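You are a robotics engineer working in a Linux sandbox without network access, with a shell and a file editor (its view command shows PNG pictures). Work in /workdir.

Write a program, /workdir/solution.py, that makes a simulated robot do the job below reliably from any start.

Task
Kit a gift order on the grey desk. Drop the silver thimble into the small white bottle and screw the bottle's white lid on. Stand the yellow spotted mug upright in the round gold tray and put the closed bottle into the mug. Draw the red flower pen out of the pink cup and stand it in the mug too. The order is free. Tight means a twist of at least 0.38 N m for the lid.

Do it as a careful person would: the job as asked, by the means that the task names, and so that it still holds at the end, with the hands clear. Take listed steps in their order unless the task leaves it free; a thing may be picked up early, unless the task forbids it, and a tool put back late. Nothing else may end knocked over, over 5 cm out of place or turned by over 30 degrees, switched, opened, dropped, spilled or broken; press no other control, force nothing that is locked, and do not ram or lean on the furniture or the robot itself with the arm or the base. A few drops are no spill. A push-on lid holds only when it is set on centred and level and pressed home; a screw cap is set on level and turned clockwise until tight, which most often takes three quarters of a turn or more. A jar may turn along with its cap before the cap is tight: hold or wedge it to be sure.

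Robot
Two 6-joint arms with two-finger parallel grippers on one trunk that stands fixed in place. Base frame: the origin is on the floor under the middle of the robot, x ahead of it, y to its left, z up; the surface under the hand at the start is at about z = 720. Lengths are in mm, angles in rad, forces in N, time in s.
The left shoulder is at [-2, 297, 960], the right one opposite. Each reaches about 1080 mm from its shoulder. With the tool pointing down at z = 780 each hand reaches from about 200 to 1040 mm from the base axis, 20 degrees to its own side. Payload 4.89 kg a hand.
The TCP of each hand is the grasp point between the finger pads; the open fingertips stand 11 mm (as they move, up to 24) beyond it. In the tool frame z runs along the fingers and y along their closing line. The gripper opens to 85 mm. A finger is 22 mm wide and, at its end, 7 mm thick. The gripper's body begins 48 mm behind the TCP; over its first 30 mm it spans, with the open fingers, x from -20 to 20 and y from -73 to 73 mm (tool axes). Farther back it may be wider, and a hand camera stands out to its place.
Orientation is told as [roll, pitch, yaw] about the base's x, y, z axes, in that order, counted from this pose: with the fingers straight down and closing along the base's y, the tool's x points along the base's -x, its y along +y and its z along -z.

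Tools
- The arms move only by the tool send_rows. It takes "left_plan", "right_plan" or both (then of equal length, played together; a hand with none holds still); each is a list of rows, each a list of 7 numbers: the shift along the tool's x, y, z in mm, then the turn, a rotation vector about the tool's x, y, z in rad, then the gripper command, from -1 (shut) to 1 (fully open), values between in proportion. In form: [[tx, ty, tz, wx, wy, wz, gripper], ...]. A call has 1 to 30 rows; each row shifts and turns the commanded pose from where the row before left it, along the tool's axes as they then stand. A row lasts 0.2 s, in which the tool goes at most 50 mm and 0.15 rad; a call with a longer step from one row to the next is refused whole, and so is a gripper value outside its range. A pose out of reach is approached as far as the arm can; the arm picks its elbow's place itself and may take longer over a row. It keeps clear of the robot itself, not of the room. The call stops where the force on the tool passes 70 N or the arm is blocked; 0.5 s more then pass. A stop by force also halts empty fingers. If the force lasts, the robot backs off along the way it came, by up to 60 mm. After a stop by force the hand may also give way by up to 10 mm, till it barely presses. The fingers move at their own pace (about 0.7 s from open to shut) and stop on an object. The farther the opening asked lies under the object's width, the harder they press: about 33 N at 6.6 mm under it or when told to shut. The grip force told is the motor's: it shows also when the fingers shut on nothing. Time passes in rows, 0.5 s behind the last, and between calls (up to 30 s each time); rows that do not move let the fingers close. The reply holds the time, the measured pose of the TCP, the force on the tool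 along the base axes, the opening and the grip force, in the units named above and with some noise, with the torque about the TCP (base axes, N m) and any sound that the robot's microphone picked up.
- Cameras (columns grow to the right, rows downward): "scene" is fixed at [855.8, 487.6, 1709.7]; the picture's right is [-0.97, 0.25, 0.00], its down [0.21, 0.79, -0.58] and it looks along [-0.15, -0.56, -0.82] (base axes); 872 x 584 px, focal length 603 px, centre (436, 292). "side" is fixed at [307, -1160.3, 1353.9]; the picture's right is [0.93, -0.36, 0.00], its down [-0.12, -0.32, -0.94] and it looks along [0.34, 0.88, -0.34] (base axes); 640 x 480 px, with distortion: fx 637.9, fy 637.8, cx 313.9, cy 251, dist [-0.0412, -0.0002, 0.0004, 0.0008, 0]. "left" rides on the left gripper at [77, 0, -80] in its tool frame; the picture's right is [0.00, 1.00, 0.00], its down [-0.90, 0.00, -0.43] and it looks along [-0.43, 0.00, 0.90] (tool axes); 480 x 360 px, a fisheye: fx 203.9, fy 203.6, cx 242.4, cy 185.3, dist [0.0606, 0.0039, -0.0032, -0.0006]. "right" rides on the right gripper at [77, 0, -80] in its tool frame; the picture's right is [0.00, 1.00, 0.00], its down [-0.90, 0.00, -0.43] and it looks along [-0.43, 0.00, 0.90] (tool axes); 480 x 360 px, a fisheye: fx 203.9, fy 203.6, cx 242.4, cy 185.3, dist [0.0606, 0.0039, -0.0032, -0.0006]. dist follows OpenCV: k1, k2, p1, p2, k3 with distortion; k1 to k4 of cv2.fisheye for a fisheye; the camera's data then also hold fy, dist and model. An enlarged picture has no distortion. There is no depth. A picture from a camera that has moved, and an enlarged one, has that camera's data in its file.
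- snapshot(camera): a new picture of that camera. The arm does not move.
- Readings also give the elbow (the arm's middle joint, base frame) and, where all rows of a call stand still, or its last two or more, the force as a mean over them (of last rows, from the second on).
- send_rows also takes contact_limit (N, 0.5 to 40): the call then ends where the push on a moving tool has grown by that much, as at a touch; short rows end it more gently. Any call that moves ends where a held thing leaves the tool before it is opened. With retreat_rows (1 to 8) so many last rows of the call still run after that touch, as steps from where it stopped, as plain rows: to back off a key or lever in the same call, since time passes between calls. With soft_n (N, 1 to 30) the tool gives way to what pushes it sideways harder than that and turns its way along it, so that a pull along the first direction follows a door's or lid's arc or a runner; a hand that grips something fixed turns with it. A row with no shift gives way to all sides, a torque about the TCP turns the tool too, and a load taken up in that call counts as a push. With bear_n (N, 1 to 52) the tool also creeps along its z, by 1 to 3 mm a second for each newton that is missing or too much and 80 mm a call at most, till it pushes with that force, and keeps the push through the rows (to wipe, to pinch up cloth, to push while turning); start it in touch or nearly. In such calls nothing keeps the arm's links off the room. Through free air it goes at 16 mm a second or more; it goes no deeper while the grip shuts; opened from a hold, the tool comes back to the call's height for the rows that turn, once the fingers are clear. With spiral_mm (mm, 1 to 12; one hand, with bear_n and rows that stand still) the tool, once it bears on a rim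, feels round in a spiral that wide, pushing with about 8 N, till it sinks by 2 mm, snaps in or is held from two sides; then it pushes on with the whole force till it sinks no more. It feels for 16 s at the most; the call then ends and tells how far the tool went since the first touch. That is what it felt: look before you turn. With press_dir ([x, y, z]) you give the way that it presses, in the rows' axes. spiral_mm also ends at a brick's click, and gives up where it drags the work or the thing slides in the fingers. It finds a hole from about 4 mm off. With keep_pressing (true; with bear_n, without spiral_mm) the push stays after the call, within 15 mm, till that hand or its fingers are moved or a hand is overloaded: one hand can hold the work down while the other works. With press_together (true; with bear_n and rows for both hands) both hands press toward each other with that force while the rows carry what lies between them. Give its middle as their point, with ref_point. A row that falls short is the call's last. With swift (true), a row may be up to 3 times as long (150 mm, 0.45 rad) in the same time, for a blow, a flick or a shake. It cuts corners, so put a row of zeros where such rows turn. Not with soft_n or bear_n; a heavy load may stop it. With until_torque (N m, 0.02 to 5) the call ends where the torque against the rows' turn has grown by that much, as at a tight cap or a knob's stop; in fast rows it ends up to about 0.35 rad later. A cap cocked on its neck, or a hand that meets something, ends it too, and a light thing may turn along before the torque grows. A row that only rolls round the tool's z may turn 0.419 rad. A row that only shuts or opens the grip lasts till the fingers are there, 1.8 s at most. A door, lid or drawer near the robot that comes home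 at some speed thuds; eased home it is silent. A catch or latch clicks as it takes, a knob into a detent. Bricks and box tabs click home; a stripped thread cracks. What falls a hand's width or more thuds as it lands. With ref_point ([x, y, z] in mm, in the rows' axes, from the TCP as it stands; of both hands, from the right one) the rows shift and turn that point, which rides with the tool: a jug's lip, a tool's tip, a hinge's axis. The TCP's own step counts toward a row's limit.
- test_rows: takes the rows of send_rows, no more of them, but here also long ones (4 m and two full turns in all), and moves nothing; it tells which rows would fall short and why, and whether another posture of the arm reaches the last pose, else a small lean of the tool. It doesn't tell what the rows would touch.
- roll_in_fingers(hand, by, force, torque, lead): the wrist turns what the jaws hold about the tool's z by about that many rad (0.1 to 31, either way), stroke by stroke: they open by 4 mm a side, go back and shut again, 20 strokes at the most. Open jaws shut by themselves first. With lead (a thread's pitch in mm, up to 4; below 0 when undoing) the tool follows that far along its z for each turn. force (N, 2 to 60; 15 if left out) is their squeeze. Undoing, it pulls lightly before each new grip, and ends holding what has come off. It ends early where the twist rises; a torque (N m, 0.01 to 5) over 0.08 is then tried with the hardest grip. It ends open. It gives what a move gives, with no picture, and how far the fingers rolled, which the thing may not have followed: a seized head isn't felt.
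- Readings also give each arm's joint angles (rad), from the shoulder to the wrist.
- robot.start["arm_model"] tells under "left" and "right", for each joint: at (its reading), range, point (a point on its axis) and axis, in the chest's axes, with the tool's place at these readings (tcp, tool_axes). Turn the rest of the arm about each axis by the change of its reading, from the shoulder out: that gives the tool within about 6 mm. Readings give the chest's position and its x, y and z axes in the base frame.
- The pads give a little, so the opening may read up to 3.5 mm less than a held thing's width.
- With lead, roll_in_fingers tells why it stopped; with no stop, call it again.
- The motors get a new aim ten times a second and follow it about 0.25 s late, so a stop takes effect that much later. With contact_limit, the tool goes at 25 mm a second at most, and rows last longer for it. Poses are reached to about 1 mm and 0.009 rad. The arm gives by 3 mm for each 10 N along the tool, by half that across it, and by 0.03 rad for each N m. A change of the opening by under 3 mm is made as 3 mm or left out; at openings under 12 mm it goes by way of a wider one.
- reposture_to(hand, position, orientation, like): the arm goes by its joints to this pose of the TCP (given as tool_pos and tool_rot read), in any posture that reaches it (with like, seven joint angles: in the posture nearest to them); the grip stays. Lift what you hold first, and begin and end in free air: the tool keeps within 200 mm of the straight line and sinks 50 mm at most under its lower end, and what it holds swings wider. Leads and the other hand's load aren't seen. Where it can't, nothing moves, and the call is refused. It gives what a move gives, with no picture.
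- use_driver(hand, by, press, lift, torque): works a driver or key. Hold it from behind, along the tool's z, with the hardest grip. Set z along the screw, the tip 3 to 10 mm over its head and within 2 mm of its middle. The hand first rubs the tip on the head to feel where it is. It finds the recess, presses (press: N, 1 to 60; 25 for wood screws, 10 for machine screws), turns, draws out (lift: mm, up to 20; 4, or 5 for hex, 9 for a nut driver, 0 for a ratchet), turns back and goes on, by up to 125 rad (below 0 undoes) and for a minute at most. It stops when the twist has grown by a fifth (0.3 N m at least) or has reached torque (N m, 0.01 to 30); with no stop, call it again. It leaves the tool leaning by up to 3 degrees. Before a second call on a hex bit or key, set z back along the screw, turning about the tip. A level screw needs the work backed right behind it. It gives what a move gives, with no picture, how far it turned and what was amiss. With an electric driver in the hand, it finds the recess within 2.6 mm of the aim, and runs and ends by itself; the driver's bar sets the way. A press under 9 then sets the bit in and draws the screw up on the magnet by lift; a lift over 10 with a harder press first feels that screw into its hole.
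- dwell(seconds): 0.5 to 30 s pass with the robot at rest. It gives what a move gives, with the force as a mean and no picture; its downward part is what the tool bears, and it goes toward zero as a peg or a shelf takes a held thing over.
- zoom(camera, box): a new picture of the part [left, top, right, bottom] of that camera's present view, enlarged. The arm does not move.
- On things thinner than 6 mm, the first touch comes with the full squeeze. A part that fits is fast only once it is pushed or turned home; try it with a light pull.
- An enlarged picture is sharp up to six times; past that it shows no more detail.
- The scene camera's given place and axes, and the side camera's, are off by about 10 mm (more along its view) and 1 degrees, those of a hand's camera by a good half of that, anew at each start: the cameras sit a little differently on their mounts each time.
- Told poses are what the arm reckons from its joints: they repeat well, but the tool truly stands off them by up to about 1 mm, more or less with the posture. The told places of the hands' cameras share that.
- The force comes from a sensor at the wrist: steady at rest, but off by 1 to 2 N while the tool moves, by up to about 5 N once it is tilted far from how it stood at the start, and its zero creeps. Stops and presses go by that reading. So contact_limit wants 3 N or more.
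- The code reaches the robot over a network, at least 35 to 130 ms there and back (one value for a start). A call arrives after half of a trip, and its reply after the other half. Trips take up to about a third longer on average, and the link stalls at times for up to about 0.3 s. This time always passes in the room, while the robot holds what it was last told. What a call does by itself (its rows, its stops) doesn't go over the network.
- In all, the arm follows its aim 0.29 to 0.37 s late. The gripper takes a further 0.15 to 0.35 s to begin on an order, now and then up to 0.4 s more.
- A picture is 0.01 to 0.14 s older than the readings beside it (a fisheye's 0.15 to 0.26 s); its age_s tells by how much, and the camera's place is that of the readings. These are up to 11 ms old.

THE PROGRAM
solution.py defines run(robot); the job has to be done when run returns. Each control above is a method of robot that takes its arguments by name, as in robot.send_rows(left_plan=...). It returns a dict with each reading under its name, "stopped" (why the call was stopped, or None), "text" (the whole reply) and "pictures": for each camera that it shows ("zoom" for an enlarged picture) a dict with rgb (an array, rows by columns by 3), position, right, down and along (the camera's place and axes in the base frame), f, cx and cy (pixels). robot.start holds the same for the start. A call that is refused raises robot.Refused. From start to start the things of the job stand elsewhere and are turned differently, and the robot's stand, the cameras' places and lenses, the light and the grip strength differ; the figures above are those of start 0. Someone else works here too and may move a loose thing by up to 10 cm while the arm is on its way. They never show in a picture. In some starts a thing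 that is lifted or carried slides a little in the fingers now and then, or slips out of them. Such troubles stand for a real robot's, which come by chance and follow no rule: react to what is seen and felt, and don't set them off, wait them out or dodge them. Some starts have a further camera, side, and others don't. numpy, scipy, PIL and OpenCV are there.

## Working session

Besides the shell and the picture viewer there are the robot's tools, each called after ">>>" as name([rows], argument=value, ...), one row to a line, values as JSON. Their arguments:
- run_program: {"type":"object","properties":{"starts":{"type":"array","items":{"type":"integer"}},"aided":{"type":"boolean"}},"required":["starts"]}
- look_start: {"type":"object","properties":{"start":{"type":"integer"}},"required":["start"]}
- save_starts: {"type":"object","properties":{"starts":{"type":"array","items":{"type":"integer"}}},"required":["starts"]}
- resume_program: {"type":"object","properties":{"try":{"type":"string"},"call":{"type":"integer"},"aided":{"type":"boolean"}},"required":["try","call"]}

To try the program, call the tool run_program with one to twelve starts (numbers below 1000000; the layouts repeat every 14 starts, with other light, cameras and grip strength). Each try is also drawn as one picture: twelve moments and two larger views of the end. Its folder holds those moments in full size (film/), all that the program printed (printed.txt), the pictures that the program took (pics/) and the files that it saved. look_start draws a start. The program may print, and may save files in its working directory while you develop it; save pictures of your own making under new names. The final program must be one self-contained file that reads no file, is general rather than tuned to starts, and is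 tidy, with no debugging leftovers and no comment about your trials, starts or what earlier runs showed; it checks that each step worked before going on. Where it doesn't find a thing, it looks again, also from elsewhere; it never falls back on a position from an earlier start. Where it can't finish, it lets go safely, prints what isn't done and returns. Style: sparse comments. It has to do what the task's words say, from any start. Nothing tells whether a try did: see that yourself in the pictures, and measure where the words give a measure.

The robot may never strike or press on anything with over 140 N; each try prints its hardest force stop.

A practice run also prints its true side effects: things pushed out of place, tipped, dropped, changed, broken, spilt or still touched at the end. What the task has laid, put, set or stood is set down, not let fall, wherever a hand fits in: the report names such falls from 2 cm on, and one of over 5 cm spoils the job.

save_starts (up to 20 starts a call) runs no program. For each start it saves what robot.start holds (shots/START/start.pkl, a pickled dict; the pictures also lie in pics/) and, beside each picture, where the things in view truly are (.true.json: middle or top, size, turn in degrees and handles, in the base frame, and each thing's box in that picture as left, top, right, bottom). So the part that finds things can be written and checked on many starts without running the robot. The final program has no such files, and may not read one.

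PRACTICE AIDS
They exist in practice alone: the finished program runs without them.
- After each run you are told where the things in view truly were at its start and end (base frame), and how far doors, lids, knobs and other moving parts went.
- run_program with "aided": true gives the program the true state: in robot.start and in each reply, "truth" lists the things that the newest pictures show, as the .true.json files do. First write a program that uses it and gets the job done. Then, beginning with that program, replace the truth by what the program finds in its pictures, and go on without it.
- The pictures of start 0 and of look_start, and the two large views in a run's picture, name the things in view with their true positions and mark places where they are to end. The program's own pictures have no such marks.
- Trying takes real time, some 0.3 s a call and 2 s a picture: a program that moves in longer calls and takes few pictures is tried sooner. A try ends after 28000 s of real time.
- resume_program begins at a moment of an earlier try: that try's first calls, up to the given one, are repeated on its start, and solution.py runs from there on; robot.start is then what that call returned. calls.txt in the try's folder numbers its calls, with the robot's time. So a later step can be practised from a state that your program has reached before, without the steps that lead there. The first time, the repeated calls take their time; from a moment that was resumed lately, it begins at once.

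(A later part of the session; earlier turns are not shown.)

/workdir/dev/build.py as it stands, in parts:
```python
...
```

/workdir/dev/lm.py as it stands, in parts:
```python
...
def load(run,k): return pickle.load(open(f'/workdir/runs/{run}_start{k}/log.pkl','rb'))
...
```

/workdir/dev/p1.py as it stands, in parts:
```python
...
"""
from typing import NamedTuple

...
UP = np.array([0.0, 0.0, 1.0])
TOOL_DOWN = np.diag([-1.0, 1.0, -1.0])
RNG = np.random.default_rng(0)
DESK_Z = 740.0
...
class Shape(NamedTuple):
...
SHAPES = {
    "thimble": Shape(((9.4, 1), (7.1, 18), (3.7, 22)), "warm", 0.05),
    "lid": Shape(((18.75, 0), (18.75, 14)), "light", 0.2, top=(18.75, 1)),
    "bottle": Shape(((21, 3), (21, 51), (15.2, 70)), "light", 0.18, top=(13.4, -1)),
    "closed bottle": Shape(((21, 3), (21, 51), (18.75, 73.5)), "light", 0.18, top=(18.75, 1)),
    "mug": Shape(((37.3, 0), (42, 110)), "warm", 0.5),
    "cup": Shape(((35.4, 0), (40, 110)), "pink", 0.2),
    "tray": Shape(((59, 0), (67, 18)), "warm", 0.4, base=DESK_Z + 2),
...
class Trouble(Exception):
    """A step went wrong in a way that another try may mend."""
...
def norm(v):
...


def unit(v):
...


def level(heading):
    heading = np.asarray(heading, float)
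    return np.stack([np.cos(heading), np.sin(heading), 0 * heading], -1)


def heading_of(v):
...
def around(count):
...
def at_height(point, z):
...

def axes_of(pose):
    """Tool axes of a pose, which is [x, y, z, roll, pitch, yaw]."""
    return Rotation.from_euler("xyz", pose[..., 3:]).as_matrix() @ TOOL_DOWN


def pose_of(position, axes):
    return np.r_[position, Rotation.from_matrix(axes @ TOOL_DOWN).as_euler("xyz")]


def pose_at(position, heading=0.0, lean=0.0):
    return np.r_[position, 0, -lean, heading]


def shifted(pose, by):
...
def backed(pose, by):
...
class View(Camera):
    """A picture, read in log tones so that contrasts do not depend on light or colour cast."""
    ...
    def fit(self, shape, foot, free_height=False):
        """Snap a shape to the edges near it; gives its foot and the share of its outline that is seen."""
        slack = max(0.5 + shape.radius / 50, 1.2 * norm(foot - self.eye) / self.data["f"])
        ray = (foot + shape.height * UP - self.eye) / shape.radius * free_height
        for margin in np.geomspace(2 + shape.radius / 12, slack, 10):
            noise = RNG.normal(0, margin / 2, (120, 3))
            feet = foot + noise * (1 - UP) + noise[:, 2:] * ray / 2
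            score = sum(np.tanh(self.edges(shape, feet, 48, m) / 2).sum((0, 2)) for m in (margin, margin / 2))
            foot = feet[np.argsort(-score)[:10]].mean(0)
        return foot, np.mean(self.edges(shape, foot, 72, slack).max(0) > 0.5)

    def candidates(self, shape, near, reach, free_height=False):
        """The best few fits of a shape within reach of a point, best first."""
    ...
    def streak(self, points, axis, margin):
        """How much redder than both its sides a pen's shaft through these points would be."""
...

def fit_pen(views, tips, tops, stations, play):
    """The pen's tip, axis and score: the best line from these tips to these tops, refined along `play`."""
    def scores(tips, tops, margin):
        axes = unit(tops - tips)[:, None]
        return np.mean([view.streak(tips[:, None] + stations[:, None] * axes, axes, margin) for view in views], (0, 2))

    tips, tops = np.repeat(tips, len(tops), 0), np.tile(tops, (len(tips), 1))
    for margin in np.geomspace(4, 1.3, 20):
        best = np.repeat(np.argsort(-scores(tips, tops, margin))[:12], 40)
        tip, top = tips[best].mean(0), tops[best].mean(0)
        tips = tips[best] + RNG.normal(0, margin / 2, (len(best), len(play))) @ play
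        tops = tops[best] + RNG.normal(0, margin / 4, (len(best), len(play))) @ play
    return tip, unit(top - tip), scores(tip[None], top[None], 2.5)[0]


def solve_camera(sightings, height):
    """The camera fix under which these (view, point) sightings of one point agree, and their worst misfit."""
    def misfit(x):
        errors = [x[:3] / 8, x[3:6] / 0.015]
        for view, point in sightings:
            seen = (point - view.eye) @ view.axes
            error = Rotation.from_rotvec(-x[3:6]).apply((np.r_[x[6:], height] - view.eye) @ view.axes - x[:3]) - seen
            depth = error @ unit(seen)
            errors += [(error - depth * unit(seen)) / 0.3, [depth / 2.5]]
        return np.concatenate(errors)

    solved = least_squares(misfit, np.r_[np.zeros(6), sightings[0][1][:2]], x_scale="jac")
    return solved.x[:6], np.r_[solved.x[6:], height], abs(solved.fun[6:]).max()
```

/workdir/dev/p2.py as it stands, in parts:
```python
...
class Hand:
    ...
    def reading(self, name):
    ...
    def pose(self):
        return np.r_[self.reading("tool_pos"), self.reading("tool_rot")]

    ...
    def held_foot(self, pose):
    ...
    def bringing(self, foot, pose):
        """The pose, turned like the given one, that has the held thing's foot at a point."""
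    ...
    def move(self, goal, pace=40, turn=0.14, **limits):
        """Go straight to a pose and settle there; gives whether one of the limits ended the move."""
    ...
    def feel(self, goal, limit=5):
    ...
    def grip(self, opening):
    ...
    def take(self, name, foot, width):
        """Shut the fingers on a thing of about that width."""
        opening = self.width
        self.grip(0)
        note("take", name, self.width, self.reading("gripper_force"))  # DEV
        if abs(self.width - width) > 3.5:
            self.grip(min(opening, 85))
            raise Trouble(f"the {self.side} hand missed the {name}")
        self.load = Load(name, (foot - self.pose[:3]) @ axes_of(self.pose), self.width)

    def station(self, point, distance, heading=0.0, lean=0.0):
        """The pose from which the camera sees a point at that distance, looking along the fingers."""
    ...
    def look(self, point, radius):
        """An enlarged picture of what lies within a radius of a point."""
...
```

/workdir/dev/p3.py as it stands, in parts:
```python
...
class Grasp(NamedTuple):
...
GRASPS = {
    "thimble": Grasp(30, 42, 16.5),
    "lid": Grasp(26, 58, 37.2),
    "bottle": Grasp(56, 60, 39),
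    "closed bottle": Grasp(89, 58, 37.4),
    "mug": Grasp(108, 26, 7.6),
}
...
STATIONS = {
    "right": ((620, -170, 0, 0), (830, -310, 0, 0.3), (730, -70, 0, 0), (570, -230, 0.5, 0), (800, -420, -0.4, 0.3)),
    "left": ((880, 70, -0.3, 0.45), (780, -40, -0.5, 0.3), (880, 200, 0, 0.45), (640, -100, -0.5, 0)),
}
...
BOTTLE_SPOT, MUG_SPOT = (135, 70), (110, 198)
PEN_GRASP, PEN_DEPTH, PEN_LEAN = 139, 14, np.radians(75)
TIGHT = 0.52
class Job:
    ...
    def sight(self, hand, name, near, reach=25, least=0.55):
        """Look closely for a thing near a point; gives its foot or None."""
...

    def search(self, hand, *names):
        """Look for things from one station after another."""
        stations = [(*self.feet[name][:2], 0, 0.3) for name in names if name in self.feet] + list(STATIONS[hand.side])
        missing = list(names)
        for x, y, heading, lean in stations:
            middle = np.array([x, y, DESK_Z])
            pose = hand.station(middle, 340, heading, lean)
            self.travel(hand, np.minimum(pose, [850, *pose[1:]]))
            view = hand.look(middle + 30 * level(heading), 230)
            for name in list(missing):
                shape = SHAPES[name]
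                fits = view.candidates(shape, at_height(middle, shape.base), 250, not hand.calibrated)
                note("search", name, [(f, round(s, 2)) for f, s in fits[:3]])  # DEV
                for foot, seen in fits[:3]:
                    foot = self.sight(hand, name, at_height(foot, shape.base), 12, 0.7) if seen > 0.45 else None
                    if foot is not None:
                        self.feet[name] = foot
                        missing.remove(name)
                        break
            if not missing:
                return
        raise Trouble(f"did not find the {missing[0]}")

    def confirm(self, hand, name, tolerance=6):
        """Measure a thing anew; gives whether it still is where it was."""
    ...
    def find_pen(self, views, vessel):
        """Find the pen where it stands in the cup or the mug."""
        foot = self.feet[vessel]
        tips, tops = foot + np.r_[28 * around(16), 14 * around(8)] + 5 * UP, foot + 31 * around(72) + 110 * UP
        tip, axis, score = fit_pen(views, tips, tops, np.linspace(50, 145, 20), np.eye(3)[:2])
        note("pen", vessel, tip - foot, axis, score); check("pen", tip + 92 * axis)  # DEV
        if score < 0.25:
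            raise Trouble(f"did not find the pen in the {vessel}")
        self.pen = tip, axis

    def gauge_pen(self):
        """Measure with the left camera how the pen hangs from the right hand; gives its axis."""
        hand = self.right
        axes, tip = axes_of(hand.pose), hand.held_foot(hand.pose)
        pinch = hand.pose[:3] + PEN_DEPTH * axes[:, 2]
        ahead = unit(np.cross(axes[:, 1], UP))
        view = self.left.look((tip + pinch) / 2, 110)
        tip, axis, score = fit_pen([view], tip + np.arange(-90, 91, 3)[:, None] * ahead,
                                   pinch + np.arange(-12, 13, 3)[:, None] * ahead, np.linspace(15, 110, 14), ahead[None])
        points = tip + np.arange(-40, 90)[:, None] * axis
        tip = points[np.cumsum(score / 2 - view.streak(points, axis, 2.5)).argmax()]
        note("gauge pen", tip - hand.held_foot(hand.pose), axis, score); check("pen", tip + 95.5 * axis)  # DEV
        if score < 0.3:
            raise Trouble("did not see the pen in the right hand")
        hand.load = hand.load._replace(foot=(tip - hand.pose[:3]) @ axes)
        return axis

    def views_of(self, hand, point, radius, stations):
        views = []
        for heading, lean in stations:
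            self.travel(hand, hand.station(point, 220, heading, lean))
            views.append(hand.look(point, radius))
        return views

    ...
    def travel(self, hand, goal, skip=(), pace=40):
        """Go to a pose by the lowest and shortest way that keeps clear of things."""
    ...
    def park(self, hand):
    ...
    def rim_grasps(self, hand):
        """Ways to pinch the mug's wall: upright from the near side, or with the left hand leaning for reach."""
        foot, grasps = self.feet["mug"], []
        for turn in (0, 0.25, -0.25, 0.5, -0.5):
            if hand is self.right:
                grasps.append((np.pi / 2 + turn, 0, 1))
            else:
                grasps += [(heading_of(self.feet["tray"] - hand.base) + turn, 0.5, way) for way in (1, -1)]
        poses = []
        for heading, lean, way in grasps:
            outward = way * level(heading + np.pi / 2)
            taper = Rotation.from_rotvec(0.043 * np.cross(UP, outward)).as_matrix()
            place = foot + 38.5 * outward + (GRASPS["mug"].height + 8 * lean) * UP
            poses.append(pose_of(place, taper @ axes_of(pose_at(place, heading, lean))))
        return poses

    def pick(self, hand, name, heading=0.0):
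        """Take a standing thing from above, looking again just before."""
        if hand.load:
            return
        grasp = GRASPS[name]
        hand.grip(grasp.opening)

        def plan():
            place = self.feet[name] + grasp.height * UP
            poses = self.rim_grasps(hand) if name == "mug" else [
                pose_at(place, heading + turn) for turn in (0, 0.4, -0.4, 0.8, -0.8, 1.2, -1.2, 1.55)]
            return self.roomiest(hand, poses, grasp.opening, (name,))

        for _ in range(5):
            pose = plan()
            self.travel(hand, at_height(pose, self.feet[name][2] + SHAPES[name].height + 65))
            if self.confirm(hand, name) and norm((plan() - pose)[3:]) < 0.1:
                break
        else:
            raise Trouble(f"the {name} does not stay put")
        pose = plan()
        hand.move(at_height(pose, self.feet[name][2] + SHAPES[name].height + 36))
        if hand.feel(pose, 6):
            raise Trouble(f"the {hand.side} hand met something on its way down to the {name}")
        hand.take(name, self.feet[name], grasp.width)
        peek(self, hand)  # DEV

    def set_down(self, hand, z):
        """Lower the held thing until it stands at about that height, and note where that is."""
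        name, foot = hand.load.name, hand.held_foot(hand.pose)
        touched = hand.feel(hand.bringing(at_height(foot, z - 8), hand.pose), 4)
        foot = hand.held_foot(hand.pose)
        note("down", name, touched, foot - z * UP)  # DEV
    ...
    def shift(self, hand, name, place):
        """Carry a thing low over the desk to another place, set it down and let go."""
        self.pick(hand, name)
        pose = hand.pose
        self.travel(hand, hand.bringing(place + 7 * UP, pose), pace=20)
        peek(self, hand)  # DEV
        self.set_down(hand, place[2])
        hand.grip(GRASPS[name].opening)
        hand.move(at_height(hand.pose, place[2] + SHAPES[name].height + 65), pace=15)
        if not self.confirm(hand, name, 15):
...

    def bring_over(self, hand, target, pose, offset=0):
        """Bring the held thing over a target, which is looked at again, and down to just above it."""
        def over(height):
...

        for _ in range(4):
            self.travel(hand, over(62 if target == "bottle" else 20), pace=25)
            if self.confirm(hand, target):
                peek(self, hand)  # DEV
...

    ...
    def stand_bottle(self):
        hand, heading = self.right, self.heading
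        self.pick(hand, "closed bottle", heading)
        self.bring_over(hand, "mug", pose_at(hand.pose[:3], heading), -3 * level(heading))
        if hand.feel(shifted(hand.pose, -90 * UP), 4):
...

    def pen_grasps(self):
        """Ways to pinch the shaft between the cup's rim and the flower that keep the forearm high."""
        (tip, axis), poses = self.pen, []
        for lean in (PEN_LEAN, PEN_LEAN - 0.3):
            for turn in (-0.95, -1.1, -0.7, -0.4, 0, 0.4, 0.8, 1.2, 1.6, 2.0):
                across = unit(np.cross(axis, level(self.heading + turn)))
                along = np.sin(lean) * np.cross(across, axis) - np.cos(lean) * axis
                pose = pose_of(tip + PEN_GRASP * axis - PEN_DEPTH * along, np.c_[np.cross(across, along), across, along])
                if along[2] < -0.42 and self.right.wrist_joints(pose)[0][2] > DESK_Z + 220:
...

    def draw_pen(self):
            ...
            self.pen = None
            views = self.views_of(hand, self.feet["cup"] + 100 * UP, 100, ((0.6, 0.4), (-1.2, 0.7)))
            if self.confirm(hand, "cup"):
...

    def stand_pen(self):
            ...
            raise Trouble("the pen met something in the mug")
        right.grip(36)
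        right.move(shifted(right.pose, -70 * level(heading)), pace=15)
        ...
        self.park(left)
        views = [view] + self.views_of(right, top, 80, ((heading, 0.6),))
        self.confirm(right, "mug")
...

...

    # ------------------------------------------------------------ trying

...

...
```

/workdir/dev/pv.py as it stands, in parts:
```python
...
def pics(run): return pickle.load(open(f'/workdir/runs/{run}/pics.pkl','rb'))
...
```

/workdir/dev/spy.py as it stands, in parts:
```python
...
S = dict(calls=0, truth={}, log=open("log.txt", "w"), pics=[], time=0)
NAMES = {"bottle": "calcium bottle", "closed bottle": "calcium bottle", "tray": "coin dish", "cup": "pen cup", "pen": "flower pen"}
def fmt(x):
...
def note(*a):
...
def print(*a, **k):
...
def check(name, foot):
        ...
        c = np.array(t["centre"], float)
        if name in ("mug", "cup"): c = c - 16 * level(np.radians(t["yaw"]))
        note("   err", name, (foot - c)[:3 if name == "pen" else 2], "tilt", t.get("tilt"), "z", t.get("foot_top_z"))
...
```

```bash
cd /workdir/dev; python3 - <<'E'
s=open('p1.py').read()
a=s.index('def axes_of(');b=s.index('def pose_at(')
s=s[:a]+'''def axes_of(pose):
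    """Tool axes of a pose, which is a position, a tilt from straight down about x and y, and a heading."""
    return (Rotation.from_rotvec(pose[..., 3:] * UP) * Rotation.from_rotvec(pose[..., 3:] * FLAT)).as_matrix() @ TOOL_DOWN


def pose_of(position, axes):
    turn = Rotation.from_matrix(axes @ TOOL_DOWN)
    z, w = turn.as_quat()[2:]
    heading = 2 * np.arctan2(z * np.copysign(1, w), abs(w))
    return np.r_[position, (Rotation.from_rotvec(-heading * UP) * turn).as_rotvec()[:2], heading]


'''+s[b:]
s=s.replace('TOOL_DOWN = ','FLAT = 1 - UP\nTOOL_DOWN = ',1).replace('(1 - UP)','FLAT')
a=s.index('def fit_pen(');b=s.index('def solve_camera')
s=s[:a]+'''def fit_pen(views, line, ranges, stations):
    """The pen's tip, axis and score. `line` turns lengths from these ranges into the tip and a higher point."""
    def scores(guesses, margin):
        tips, tops = line(*guesses.T[..., None])
        axes = unit(tops - tips)[:, None]
        return np.mean([view.streak(tips[:, None] + stations[:, None] * axes, axes, margin) for view in views], (0, 2))

    guesses = np.array(list(product(*ranges)), float)
    for margin in np.geomspace(4, 1.3, 20):
        best = guesses[np.argsort(-scores(guesses, margin))[:12]]
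        guesses = RNG.normal(np.repeat(best, 40, 0), margin / 3)
    tip, top = line(*best.mean(0))
    return tip, unit(top - tip), scores(best, 2.5).mean()


'''+s[b:]
s=s.replace('from typing','from itertools import product\nfrom typing')
s=s.replace('''    "cup": Shape''','''    "served mug": Shape(((37.3, 0), (42, 110)), "light", 0.25),
    "cup": Shape''')
s=s.replace('''    heading = np.asarray(heading, float)
    return np.stack([np.cos(heading), np.sin(heading), 0 * heading], -1)''','''    heading = np.asarray(heading, float)
    return np.stack([np.cos(heading), np.sin(heading), 0 * heading], -1)''')
open('p1.py','w').write(s)

s=open('p2.py').read()
s=s.replace('''        return np.r_[self.reading("tool_pos"), self.reading("tool_rot")]''','''        return pose_of(self.reading("tool_pos"), Rotation.from_euler("xyz", self.reading("tool_rot")).as_matrix() @ TOOL_DOWN)''')
s=s.replace('abs(self.width - width) > 3.5','abs(self.width - width) > 4')
open('p2.py','w').write(s)

s=open('p3.py').read()
s=s.replace('Grasp(108, 26, 7.6)','Grasp(108, 26, 6.3)')
s=s.replace('PEN_GRASP, PEN_DEPTH, PEN_LEAN = 139,','PEN_GRASP, PEN_DEPTH, PEN_LEAN = 127.5,')
s=s.replace('pose_of(tip + PEN_GRASP * axis - PEN_DEPTH * along,','pose_of(pinch - PEN_DEPTH * along,')
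s=s.replace('''        (tip, axis), poses = self.pen, []
''','''        (tip, axis), poses = self.pen, []
        pinch = tip + axis * min(140, (DESK_Z + PEN_GRASP - tip[2]) / axis[2])
''')
old=s[s.index('        tips, tops = foot + np.r_[28'):s.index('        note("pen", vessel')]
s=s.replace(old,'''
        def line(low, high, radius):
            low, high = level(np.squeeze(low) / 28), level(np.squeeze(high) / 30)
            return foot + 28 * low + 5 * UP, foot + radius * high + 110 * UP

        tip, axis, score = fit_pen(views, line, (range(0, 176, 6), range(0, 188, 3), (29, 33)), np.linspace(50, 145, 20))
''')
old=s[s.index('        tip, axis, score = fit_pen([view], tip'):s.index('        points = tip + np.arange(-40')]
s=s.replace(old,'''        tip, axis, score = fit_pen([view], lambda low, high: (tip + low * ahead, pinch + high * ahead),
                                   (range(-90, 91, 3), range(-12, 13, 3)), np.linspace(15, 110, 14))
''')
s=s.replace('((0.6, 0.4), (-1.2, 0.7))','((-2.3, 0), (-1.2, 0.7))').replace('hand.station(point, 220, heading, lean)','hand.station(point, 235, heading, lean)')
s=s.replace('''place = foot + 38.5 * outward + (GRASPS["mug"].height + 8 * lean) * UP''','''place = foot + 38.5 * outward - 12 * lean * level(heading) + (GRASPS["mug"].height + 4 * lean) * UP''')
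s=s.replace('''hand, heading = self.right, self.heading
        self.pick(hand, "closed bottle", heading)
        self.bring_over(hand, "mug", pose_at(hand.pose[:3], heading), -3 * level(heading))''','''hand, heading = self.right, self.heading + 0.75 * np.pi
        self.pick(hand, "closed bottle", heading)
        self.bring_over(hand, "mug", pose_at(hand.pose[:3], heading), 3 * level(heading))''')
a=s.index('        for _ in range(5):\n            mug = self.feet');b=s.index('        right.grip(36)')
s=s[:a]+'''        for _ in range(5):
            # The pen goes in beside the bottle, already leaning the way it is to fall against the rim.
            mug = self.feet["mug"]
            roomy = unit((mug - self.feet["closed bottle"]) * FLAT + 3 * level(heading - np.pi / 2))
            sideways = np.cross(UP, roomy)
            gap, slant = mug + 26 * roomy - 10 * sideways + 4 * UP, unit(UP + 0.19 * sideways)
            self.travel(left, left.station(mug + 150 * UP, 300, heading - 1.25, 0.9))
            self.travel(right, right.bringing(gap + 128 * slant, pose), pace=25)
            error = np.cross(self.gauge_pen(), slant)
            pose = pose_of(pose[:3], Rotation.from_rotvec(error).as_matrix() @ axes_of(pose))
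            if self.confirm(left, "mug", 3) and norm(error) < 0.03:
                break
        right.move(right.bringing(gap + 116 * slant, pose), pace=15)
        touched = right.feel(right.bringing(gap - 8 * slant, pose), 3.5)
        note("pen down", touched, right.held_foot(right.pose) - gap)  # DEV
        left.look(gap + 120 * UP, 100)  # DEV
        if right.held_foot(right.pose)[2] > gap[2] + 12:
            raise Trouble("the pen met something in the mug")
'''+s[b:]
s=s.replace('''((heading, 0.6),))''','''((heading, 0),))''')
a=s.index('        pose = hand.pose\n        self.travel(hand, hand.bringing(self.feet["tray"] - 140');b=s.index('    # ------------------------------------------------------------ trying')
s=s[:a]+'''        self.bring_over(hand, "tray", hand.pose)
        self.set_down(hand, self.feet["tray"][2] + 5)
        hand.grip(GRASPS["mug"].opening)
        hand.move(backed(hand.pose, 90), pace=15)
        self.sight(hand, "served mug", self.feet["mug"])
        self.sight(hand, "tray", self.feet["tray"])  # DEV
        self.park(hand)

'''+s[b:]
s=s.replace('''over(62 if target == "bottle" else 20)''','''over({"bottle": 62, "mug": 20, "tray": 12}[target])''')
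a=s.index('        stations = [(*self.feet[name][:2]');b=s.index('            for name in list(missing):')
s=s[:a]+'''        missing = list(names)
        for pose, middle in self.lookouts(hand, names):
            self.travel(hand, pose)
            view = hand.look(middle, 250)
'''+s[b:]
s=s.replace('''    def search(self''','''    def lookouts(self, hand, names):
        """Poses to search from, each with the point to search around. A load stays low and level."""
        known = [at_height(self.feet[name], DESK_Z) for name in names if name in self.feet]
        if hand.load:
            shifts = ((0, 0, 0), (-60, -100, 20), (-60, 100, 20), (-140, 0, 40))
            return [(shifted(hand.pose, shift), middle) for middle in known for shift in shifts]
        stations = [(*middle[:2], 0, 0.3) for middle in known] + list(STATIONS[hand.side])
        poses = [hand.station(np.array([x, y, DESK_Z]), 340, heading, lean) for x, y, heading, lean in stations]
        return [(np.r_[min(pose[0], 850), pose[1:]], np.array([x, y, DESK_Z])) for pose, (x, y, *_) in zip(poses, stations)]

    def search(self''')
s=s.replace('self.sight(hand, name, at_height(foot, shape.base), 12, 0.7)','self.sight(hand, name, at_height(foot, shape.base), 12, 0.6 if hand.load else 0.7)')
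open('p3.py','w').write(s)
s=open('spy.py').read()
s=s.replace('"tray": "coin dish"','"served mug": "mug", "tray": "coin dish"').replace('if name in ("mug", "cup")','if name in ("mug", "cup", "served mug")')
open('spy.py','w').write(s)
E
cat > t8.py <<'E'
import pickle,time
exec(open('p1.py').read())
np.set_printoptions(precision=2,suppress=True,linewidth=200)
pics,(d,H)=pickle.load(open('../runs/014_start0/pics.pkl','rb'))
P={c:p for c,n,p,T in pics}
V=lambda c,h=1:View(P[c],H[h][0])
foot=np.array([926.2,-416.5,740])
def line(low, high, radius):
    low, high = level(np.squeeze(low) / 28), level(np.squeeze(high) / 30)
    return foot + 28 * low + 5 * UP, foot + radius * high + 110 * UP
for cs in([266,269],[266,269,277]):
    t=time.time();tip,axis,sc=fit_pen([V(c) for c in cs],line,(range(0, 176, 6), range(0, 188, 3), (29, 33)), np.linspace(50, 145, 20))
    print(cs,tip-foot,axis,np.degrees(heading_of(axis)).round(1),round(sc,2),(tip+139*axis-foot),round(time.time()-t,2))
print(V(397,0).candidates(SHAPES['served mug'],np.array([988.8,180.2,747]),25))
print(V(397,0).candidates(SHAPES['tray'],np.array([988.8,180.2,742]),25))
p=np.array([1,2,3,.5,-1.7,-2.5]);print(pose_of(p[:3],axes_of(p)),axes_of(np.array([p,p])).shape)
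E
python3 t8.py; python3 build.py; grep -n "pose\[5\]" p3.py | wc -l
```

```text
[266, 269] [  8.97 -26.52   5.  ] [-0.34  0.03  0.94] 174.5 0.32 [-38.35 -21.95 135.61] 0.17
[266, 269, 277] [  8.61 -26.64   5.  ] [-0.33  0.03  0.94] 174.2 0.31 [-37.88 -21.89 135.91] 0.21
[(array([993.89, 180.5 , 747.  ]), np.float64(0.9305555555555556)), (array([993.23, 181.03, 747.  ]), np.float64(0.8194444444444444)), (array([970.5 , 187.61, 747.  ]), np.float64(0.1388888888888889)), (array([968.34, 163.7 , 747.  ]), np.float64(0.125))]
[(array([987.72, 179.42, 742.  ]), np.float64(0.7916666666666666))]
[ 1.   2.   3.   0.5 -1.7 -2.5] (2, 3, 3)
6
```

>>> run_program(starts=[1,2,3,4,5,6], aided=true)

```text
start 1: the program ran to its end; ended at 73 s after 51 calls; force stops 0; side effects: none; picture: runs/015_start1/film.png
truly, at the start (base frame, mm): thimble middle [686.0, -120.0, 751.0], turned 125.0 degrees; calcium bottle middle [755.0, -285.0, 775.0], turned 50.0 degrees; mug middle [931.0, -294.0, 795.0], turned -45.0 degrees; coin dish middle [897.0, 50.0, 752.0], turned 73.0 degrees; flower pen middle [909.0, -494.0, 830.0], turned -22.0 degrees; scanner lid middle [612.0, -672.0, 880.0], turned to -0.0 degrees (shut 0.0, open 65.0); printer ink door middle [491.0, -604.0, 813.0], turned to -0.0 degrees (shut 0.0, open 85.0); ink cartridge middle [524.0, -636.0, 804.0], turned -135.0 degrees; printer power key middle [409.0, -765.0, 872.0], slid to -0.0 (shut 0.0, open 2.0); lid middle [743.0, -106.0, 747.0], turned -45.0 degrees; printer middle [583.0, -696.0, 854.0], turned -135.0 degrees; printer copy key middle [434.0, -790.0, 872.0], slid to -0.0 (shut 0.0, open 2.0); printer scan key middle [459.0, -814.0, 872.0], slid to -0.0 (shut 0.0, open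 2.0)
truly, at the end (base frame, mm): thimble middle [686.0, -120.0, 751.0], turned 125.0 degrees; calcium bottle middle [755.0, -285.0, 775.0], turned 50.0 degrees; mug middle [931.0, -294.0, 795.0], turned -45.0 degrees; coin dish middle [897.0, 50.0, 752.0], turned 73.0 degrees; flower pen middle [909.0, -494.0, 830.0], turned -22.0 degrees; lid middle [743.0, -106.0, 747.0], turned -45.0 degrees; printer ink door middle [491.0, -604.0, 813.0], turned to -0.0 degrees (shut 0.0, open 85.0); ink cartridge middle [524.0, -636.0, 804.0], turned -135.0 degrees; scanner lid middle [612.0, -672.0, 880.0], turned to -0.0 degrees (shut 0.0, open 65.0); monitor middle [1160.0, -116.0, 947.0], turned -123.0 degrees; printer power key middle [409.0, -765.0, 872.0], slid to -0.0 (shut 0.0, open 2.0); monitor power key middle [1080.0, -152.0, 758.0], slid to -0.0 (shut 0.0, open 2.0); printer middle [583.0, -696.0, 854.0], turned -135.0 degrees; printer copy key middle [434.0, -790.0, 872.0], slid to -0.0 (shut 0.0, open 2.0); memo pad middle [802.0, -377.0, 758.0], turned -33.0 degrees
truly, parts that move: scanner lid turns from 0 (shut) to 65 (open) degrees: -0 at the start, -0 to -0 on the way, -0 at the end; printer ink door turns from 0 (shut) to 85 (open) degrees: -0 at the start, -0 to -0 on the way, -0 at the end; printer power key slides from 0 (shut) to 2 (open) mm: -0 at the start, -0 to -0 on the way, -0 at the end; printer copy key slides from 0 (shut) to 2 (open) mm: -0 at the start, -0 to -0 on the way, -0 at the end; printer scan key slides from 0 (shut) to 2 (open) mm: -0 at the start, -0 to -0 on the way, -0 at the end; monitor power key slides from 0 (shut) to 2 (open) mm: -0 at the start, -0 to -0 on the way, -0 at the end
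survey: the left hand does not reach [ 785.0  -50.0 1060.0]
survey: the left hand does not reach [ 785.0  -50.0 1059.0]
survey: the left hand does not reach [ 785.0  -50.0 1057.0]
Not done

start 2: the program ran to its end; ended at 588 s after 369 calls; force stops 0; side effects: none; picture: runs/015_start2/film.png
truly, at the start (base frame, mm): thimble middle [612.0, -104.0, 751.0], turned 69.0 degrees; calcium bottle middle [630.0, -167.0, 775.0], turned 120.0 degrees; mug middle [895.0, -258.0, 795.0], turned -45.0 degrees; coin dish middle [869.0, 103.0, 752.0], turned 153.0 degrees; flower pen middle [874.0, -458.0, 830.0], turned -22.0 degrees; scanner lid middle [577.0, -637.0, 880.0], turned to -0.0 degrees (shut 0.0, open 65.0); printer ink door middle [456.0, -569.0, 813.0], turned to -0.0 degrees (shut 0.0, open 85.0); ink cartridge middle [488.0, -601.0, 804.0], turned -135.0 degrees; memo pad middle [767.0, -342.0, 758.0], turned -33.0 degrees; memo pad middle [764.0, -339.0, 746.0], turned -45.0 degrees
truly, at the end (base frame, mm): thimble middle [869.0, 112.0, 762.0], turned -99.0 degrees; calcium bottle middle [866.0, 106.0, 785.0], turned 112.0 degrees; mug middle [877.0, 92.0, 801.0], turned -44.0 degrees; coin dish middle [869.0, 103.0, 752.0], turned 153.0 degrees; flower pen middle [884.0, 83.0, 839.0], turned 67.0 degrees; printer ink door middle [456.0, -569.0, 813.0], turned to -0.0 degrees (shut 0.0, open 85.0); scanner lid middle [577.0, -637.0, 880.0], turned to -0.0 degrees (shut 0.0, open 65.0); ink cartridge middle [488.0, -601.0, 804.0], turned -135.0 degrees; printer power key middle [374.0, -730.0, 872.0], slid to -0.0 (shut 0.0, open 2.0); printer middle [548.0, -661.0, 854.0], turned -135.0 degrees; printer copy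 key middle [398.0, -754.0, 872.0], slid to -0.0 (shut 0.0, open 2.0); memo pad middle [767.0, -342.0, 758.0], turned -33.0 degrees; memo pad middle [764.0, -339.0, 746.0], turned -45.0 degrees; printer scan key middle [423.0, -779.0, 872.0], slid to -0.0 (shut 0.0, open 2.0)
truly, parts that move: scanner lid turns from 0 (shut) to 65 (open) degrees: -0 at the start, -0 to -0 on the way, -0 at the end; printer ink door turns from 0 (shut) to 85 (open) degrees: -0 at the start, -0 to -0 on the way, -0 at the end; printer power key slides from 0 (shut) to 2 (open) mm: -0 at the start, -0 to -0 on the way, -0 at the end; printer copy key slides from 0 (shut) to 2 (open) mm: -0 at the start, -0 to -0 on the way, -0 at the end; printer scan key slides from 0 (shut) to 2 (open) mm: -0 at the start, -0 to -0 on the way, -0 at the end; monitor power key slides from 0 (shut) to 2 (open) mm: -0 at the start, -0 to -0 on the way, -0 at the end; keyboard tray slides from 0 (shut) to 250 (open) mm: 0 at the start, 0 to 0 on the way, 0 at the end

start 3: the program ran to its end; ended at 598 s after 387 calls; force stops 0; side effects: none; picture: runs/015_start3/film.png
truly, at the start (base frame, mm): thimble middle [558.0, -167.0, 751.0], turned 45.0 degrees; calcium bottle middle [776.0, -147.0, 775.0], turned 136.0 degrees; mug middle [833.0, -243.0, 795.0], turned 133.0 degrees; coin dish middle [905.0, 106.0, 752.0], turned -165.0 degrees; flower pen middle [874.0, -458.0, 830.0], turned -22.0 degrees; printer ink door middle [456.0, -569.0, 813.0], turned to -0.0 degrees (shut 0.0, open 85.0); scanner lid middle [577.0, -637.0, 880.0], turned to -0.0 degrees (shut 0.0, open 65.0); ink cartridge middle [488.0, -601.0, 804.0], turned -135.0 degrees; lid middle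 [707.0, -70.0, 747.0], turned -45.0 degrees; memo pad middle [767.0, -342.0, 758.0], turned -33.0 degrees; memo pad middle [764.0, -339.0, 746.0], turned -45.0 degrees; printer middle [548.0, -661.0, 854.0], turned -135.0 degrees
truly, at the end (base frame, mm): thimble middle [898.0, 103.0, 765.0], turned 39.0 degrees; calcium bottle middle [902.0, 108.0, 785.0], turned 131.0 degrees; mug middle [891.0, 116.0, 801.0], turned 132.0 degrees; coin dish middle [905.0, 106.0, 752.0], turned -165.0 degrees; flower pen middle [925.0, 90.0, 840.0], turned 72.0 degrees; printer ink door middle [456.0, -569.0, 813.0], turned to -0.0 degrees (shut 0.0, open 85.0); scanner lid middle [577.0, -637.0, 880.0], turned to -0.0 degrees (shut 0.0, open 65.0); ink cartridge middle [488.0, -601.0, 804.0], turned -135.0 degrees; printer power key middle [374.0, -730.0, 872.0], slid to -0.0 (shut 0.0, open 2.0); printer middle [548.0, -661.0, 854.0], turned -135.0 degrees; printer copy key middle [398.0, -754.0, 872.0], slid to -0.0 (shut 0.0, open 2.0); memo pad middle [767.0, -342.0, 758.0], turned -33.0 degrees; memo pad middle [764.0, -339.0, 746.0], turned -45.0 degrees; printer scan key middle [423.0, -779.0, 872.0], slid to -0.0 (shut 0.0, open 2.0)
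truly, parts that move: printer ink door turns from 0 (shut) to 85 (open) degrees: -0 at the start, -0 to -0 on the way, -0 at the end; scanner lid turns from 0 (shut) to 65 (open) degrees: -0 at the start, -0 to -0 on the way, -0 at the end; monitor power key slides from 0 (shut) to 2 (open) mm: -0 at the start, -0 to -0 on the way, -0 at the end; printer power key slides from 0 (shut) to 2 (open) mm: -0 at the start, -0 to -0 on the way, -0 at the end; printer copy key slides from 0 (shut) to 2 (open) mm: -0 at the start, -0 to -0 on the way, -0 at the end; printer scan key slides from 0 (shut) to 2 (open) mm: -0 at the start, -0 to -0 on the way, -0 at the end; top desk drawer slides from 0 (shut) to 336 (open) mm: 0 at the start, 0 to 0 on the way, 0 at the end; keyboard tray slides from 0 (shut) to 250 (open) mm: 0 at the start, 0 to 0 on the way, 0 at the end

start 4: the program ran to its end; ended at 564 s after 371 calls; force stops 0; side effects: none; picture: runs/015_start4/film.png
truly, at the start (base frame, mm): thimble middle [694.0, -143.0, 751.0], turned -46.0 degrees; calcium bottle middle [706.0, -270.0, 775.0], turned -144.0 degrees; mug middle [895.0, -259.0, 795.0], turned -45.0 degrees; coin dish middle [803.0, 44.0, 752.0], turned -160.0 degrees; flower pen middle [873.0, -459.0, 830.0], turned -22.0 degrees; scanner lid middle [577.0, -637.0, 880.0], turned to -0.0 degrees (shut 0.0, open 65.0); printer ink door middle [456.0, -569.0, 813.0], turned to -0.0 degrees (shut 0.0, open 85.0); ink cartridge middle [488.0, -601.0, 804.0], turned -135.0 degrees; printer middle [548.0, -661.0, 854.0], turned -135.0 degrees; memo pad middle [767.0, -342.0, 758.0], turned -33.0 degrees
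truly, at the end (base frame, mm): thimble middle [798.0, 50.0, 765.0], turned -27.0 degrees; calcium bottle middle [798.0, 50.0, 785.0], turned -161.0 degrees; mug middle [812.0, 36.0, 801.0], turned -47.0 degrees; coin dish middle [803.0, 44.0, 752.0], turned -160.0 degrees; flower pen middle [828.0, 45.0, 839.0], turned 39.0 degrees; printer ink door middle [456.0, -569.0, 813.0], turned to -0.0 degrees (shut 0.0, open 85.0); scanner lid middle [577.0, -637.0, 880.0], turned to -0.0 degrees (shut 0.0, open 65.0); ink cartridge middle [488.0, -601.0, 804.0], turned -135.0 degrees; printer power key middle [373.0, -730.0, 872.0], slid to -0.0 (shut 0.0, open 2.0); printer middle [548.0, -661.0, 854.0], turned -135.0 degrees; printer copy key middle [398.0, -754.0, 872.0], slid to -0.0 (shut 0.0, open 2.0); memo pad middle [767.0, -342.0, 758.0], turned -33.0 degrees; memo pad middle [764.0, -339.0, 746.0], turned -45.0 degrees; printer scan key middle [423.0, -779.0, 872.0], slid to -0.0 (shut 0.0, open 2.0)
truly, parts that move: scanner lid turns from 0 (shut) to 65 (open) degrees: -0 at the start, -0 to -0 on the way, -0 at the end; printer ink door turns from 0 (shut) to 85 (open) degrees: -0 at the start, -0 to -0 on the way, -0 at the end; monitor power key slides from 0 (shut) to 2 (open) mm: -0 at the start, -0 to -0 on the way, -0 at the end; printer power key slides from 0 (shut) to 2 (open) mm: -0 at the start, -0 to -0 on the way, -0 at the end; printer copy key slides from 0 (shut) to 2 (open) mm: -0 at the start, -0 to -0 on the way, -0 at the end; printer scan key slides from 0 (shut) to 2 (open) mm: -0 at the start, -0 to -0 on the way, -0 at the end; top desk drawer slides from 0 (shut) to 336 (open) mm: 0 at the start, 0 to 0 on the way, 0 at the end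; keyboard tray slides from 0 (shut) to 250 (open) mm: 0 at the start, 0 to 0 on the way, 0 at the end

start 5: the program ran to its end; ended at 64 s after 45 calls; force stops 0; side effects: none; picture: runs/015_start5/film.png
truly, at the start (base frame, mm): thimble middle [696.0, -177.0, 751.0], turned 18.0 degrees; calcium bottle middle [850.0, -116.0, 775.0], turned 83.0 degrees; mug middle [966.0, -259.0, 795.0], turned -45.0 degrees; coin dish middle [957.0, 125.0, 752.0], turned 8.0 degrees; flower pen middle [944.0, -459.0, 830.0], turned -22.0 degrees; scanner lid middle [648.0, -637.0, 880.0], turned to -0.0 degrees (shut 0.0, open 65.0); memo pad middle [837.0, -342.0, 758.0], turned -33.0 degrees; printer ink door middle [526.0, -569.0, 813.0], turned to -0.0 degrees (shut 0.0, open 85.0); memo pad middle [834.0, -339.0, 746.0], turned -45.0 degrees; ink cartridge middle [559.0, -601.0, 804.0], turned -135.0 degrees; pen cup middle [973.0, -464.0, 795.0], turned -45.0 degrees; printer middle [618.0, -661.0, 854.0], turned -135.0 degrees
truly, at the end (base frame, mm): thimble middle [696.0, -177.0, 751.0], turned 18.0 degrees; calcium bottle middle [850.0, -116.0, 775.0], turned 83.0 degrees; mug middle [966.0, -259.0, 795.0], turned -45.0 degrees; coin dish middle [957.0, 125.0, 752.0], turned 8.0 degrees; flower pen middle [944.0, -459.0, 830.0], turned -22.0 degrees; printer ink door middle [526.0, -569.0, 813.0], turned to -0.0 degrees (shut 0.0, open 85.0); lid middle [778.0, -71.0, 747.0], turned -45.0 degrees; ink cartridge middle [559.0, -601.0, 804.0], turned -135.0 degrees; scanner lid middle [648.0, -637.0, 880.0], turned to -0.0 degrees (shut 0.0, open 65.0); printer power key middle [444.0, -730.0, 872.0], slid to -0.0 (shut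 0.0, open 2.0); printer copy key middle [469.0, -754.0, 872.0], slid to -0.0 (shut 0.0, open 2.0); monitor middle [1196.0, -81.0, 947.0], turned -123.0 degrees; printer middle [618.0, -661.0, 854.0], turned -135.0 degrees; printer scan key middle [494.0, -779.0, 872.0], slid to -0.0 (shut 0.0, open 2.0)
truly, parts that move: scanner lid turns from 0 (shut) to 65 (open) degrees: -0 at the start, -0 to -0 on the way, -0 at the end; printer ink door turns from 0 (shut) to 85 (open) degrees: -0 at the start, -0 to -0 on the way, -0 at the end; printer power key slides from 0 (shut) to 2 (open) mm: -0 at the start, -0 to -0 on the way, -0 at the end; printer copy key slides from 0 (shut) to 2 (open) mm: -0 at the start, -0 to -0 on the way, -0 at the end; printer scan key slides from 0 (shut) to 2 (open) mm: -0 at the start, -0 to -0 on the way, -0 at the end
survey: the left hand does not reach [ 817.0  -13.0 1060.0]
survey: the left hand does not reach [ 817.0  -13.0 1058.0]
survey: the left hand does not reach [ 817.0  -13.0 1056.0]
Not done

start 6: the program ran to its end; ended at 580 s after 388 calls; force stops 0; side effects: none; picture: runs/015_start6/film.png
truly, at the start (base frame, mm): thimble middle [785.0, -141.0, 751.0], turned 17.0 degrees; calcium bottle middle [513.0, -129.0, 775.0], turned -94.0 degrees; mug middle [895.0, -259.0, 795.0], turned -45.0 degrees; coin dish middle [928.0, 74.0, 752.0], turned -133.0 degrees; flower pen middle [873.0, -459.0, 830.0], turned -22.0 degrees; scanner lid middle [577.0, -637.0, 880.0], turned to -0.0 degrees (shut 0.0, open 65.0); printer ink door middle [456.0, -569.0, 813.0], turned to -0.0 degrees (shut 0.0, open 85.0); ink cartridge middle [488.0, -601.0, 804.0], turned -135.0 degrees; printer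 middle [548.0, -661.0, 854.0], turned -135.0 degrees; memo pad middle [767.0, -342.0, 758.0], turned -33.0 degrees; pen cup middle [902.0, -464.0, 795.0], turned -45.0 degrees; memo pad middle [764.0, -339.0, 746.0], turned -45.0 degrees; printer copy key middle [398.0, -754.0, 872.0], slid to -0.0 (shut 0.0, open 2.0); printer power key middle [373.0, -730.0, 872.0], slid to -0.0 (shut 0.0, open 2.0)
truly, at the end (base frame, mm): thimble middle [933.0, 78.0, 762.0], turned 19.0 degrees; calcium bottle middle [929.0, 78.0, 785.0], turned -91.0 degrees; mug middle [942.0, 63.0, 801.0], turned -43.0 degrees; coin dish middle [928.0, 74.0, 752.0], turned -133.0 degrees; flower pen middle [948.0, 51.0, 839.0], turned 83.0 degrees; printer ink door middle [456.0, -569.0, 813.0], turned to -0.0 degrees (shut 0.0, open 85.0); scanner lid middle [577.0, -637.0, 880.0], turned to -0.0 degrees (shut 0.0, open 65.0); ink cartridge middle [488.0, -601.0, 804.0], turned -135.0 degrees; printer power key middle [373.0, -730.0, 872.0], slid to -0.0 (shut 0.0, open 2.0); printer middle [548.0, -661.0, 854.0], turned -135.0 degrees; printer copy key middle [398.0, -754.0, 872.0], slid to -0.0 (shut 0.0, open 2.0); memo pad middle [767.0, -342.0, 758.0], turned -33.0 degrees; memo pad middle [764.0, -339.0, 746.0], turned -45.0 degrees; printer scan key middle [423.0, -779.0, 872.0], slid to -0.0 (shut 0.0, open 2.0)
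truly, parts that move: scanner lid turns from 0 (shut) to 65 (open) degrees: -0 at the start, -0 to -0 on the way, -0 at the end; printer ink door turns from 0 (shut) to 85 (open) degrees: -0 at the start, -0 to -0 on the way, -0 at the end; printer copy key slides from 0 (shut) to 2 (open) mm: -0 at the start, -0 to -0 on the way, -0 at the end; printer power key slides from 0 (shut) to 2 (open) mm: -0 at the start, -0 to -0 on the way, -0 at the end; monitor power key slides from 0 (shut) to 2 (open) mm: -0 at the start, -0 to -0 on the way, -0 at the end; printer scan key slides from 0 (shut) to 2 (open) mm: -0 at the start, -0 to -0 on the way, -0 at the end; top desk drawer slides from 0 (shut) to 336 (open) mm: 0 at the start, 0 to 0 on the way, 0 at the end; keyboard tray slides from 0 (shut) to 250 (open) mm: 0 at the start, 0 to 0 on the way, 0 at the end
```

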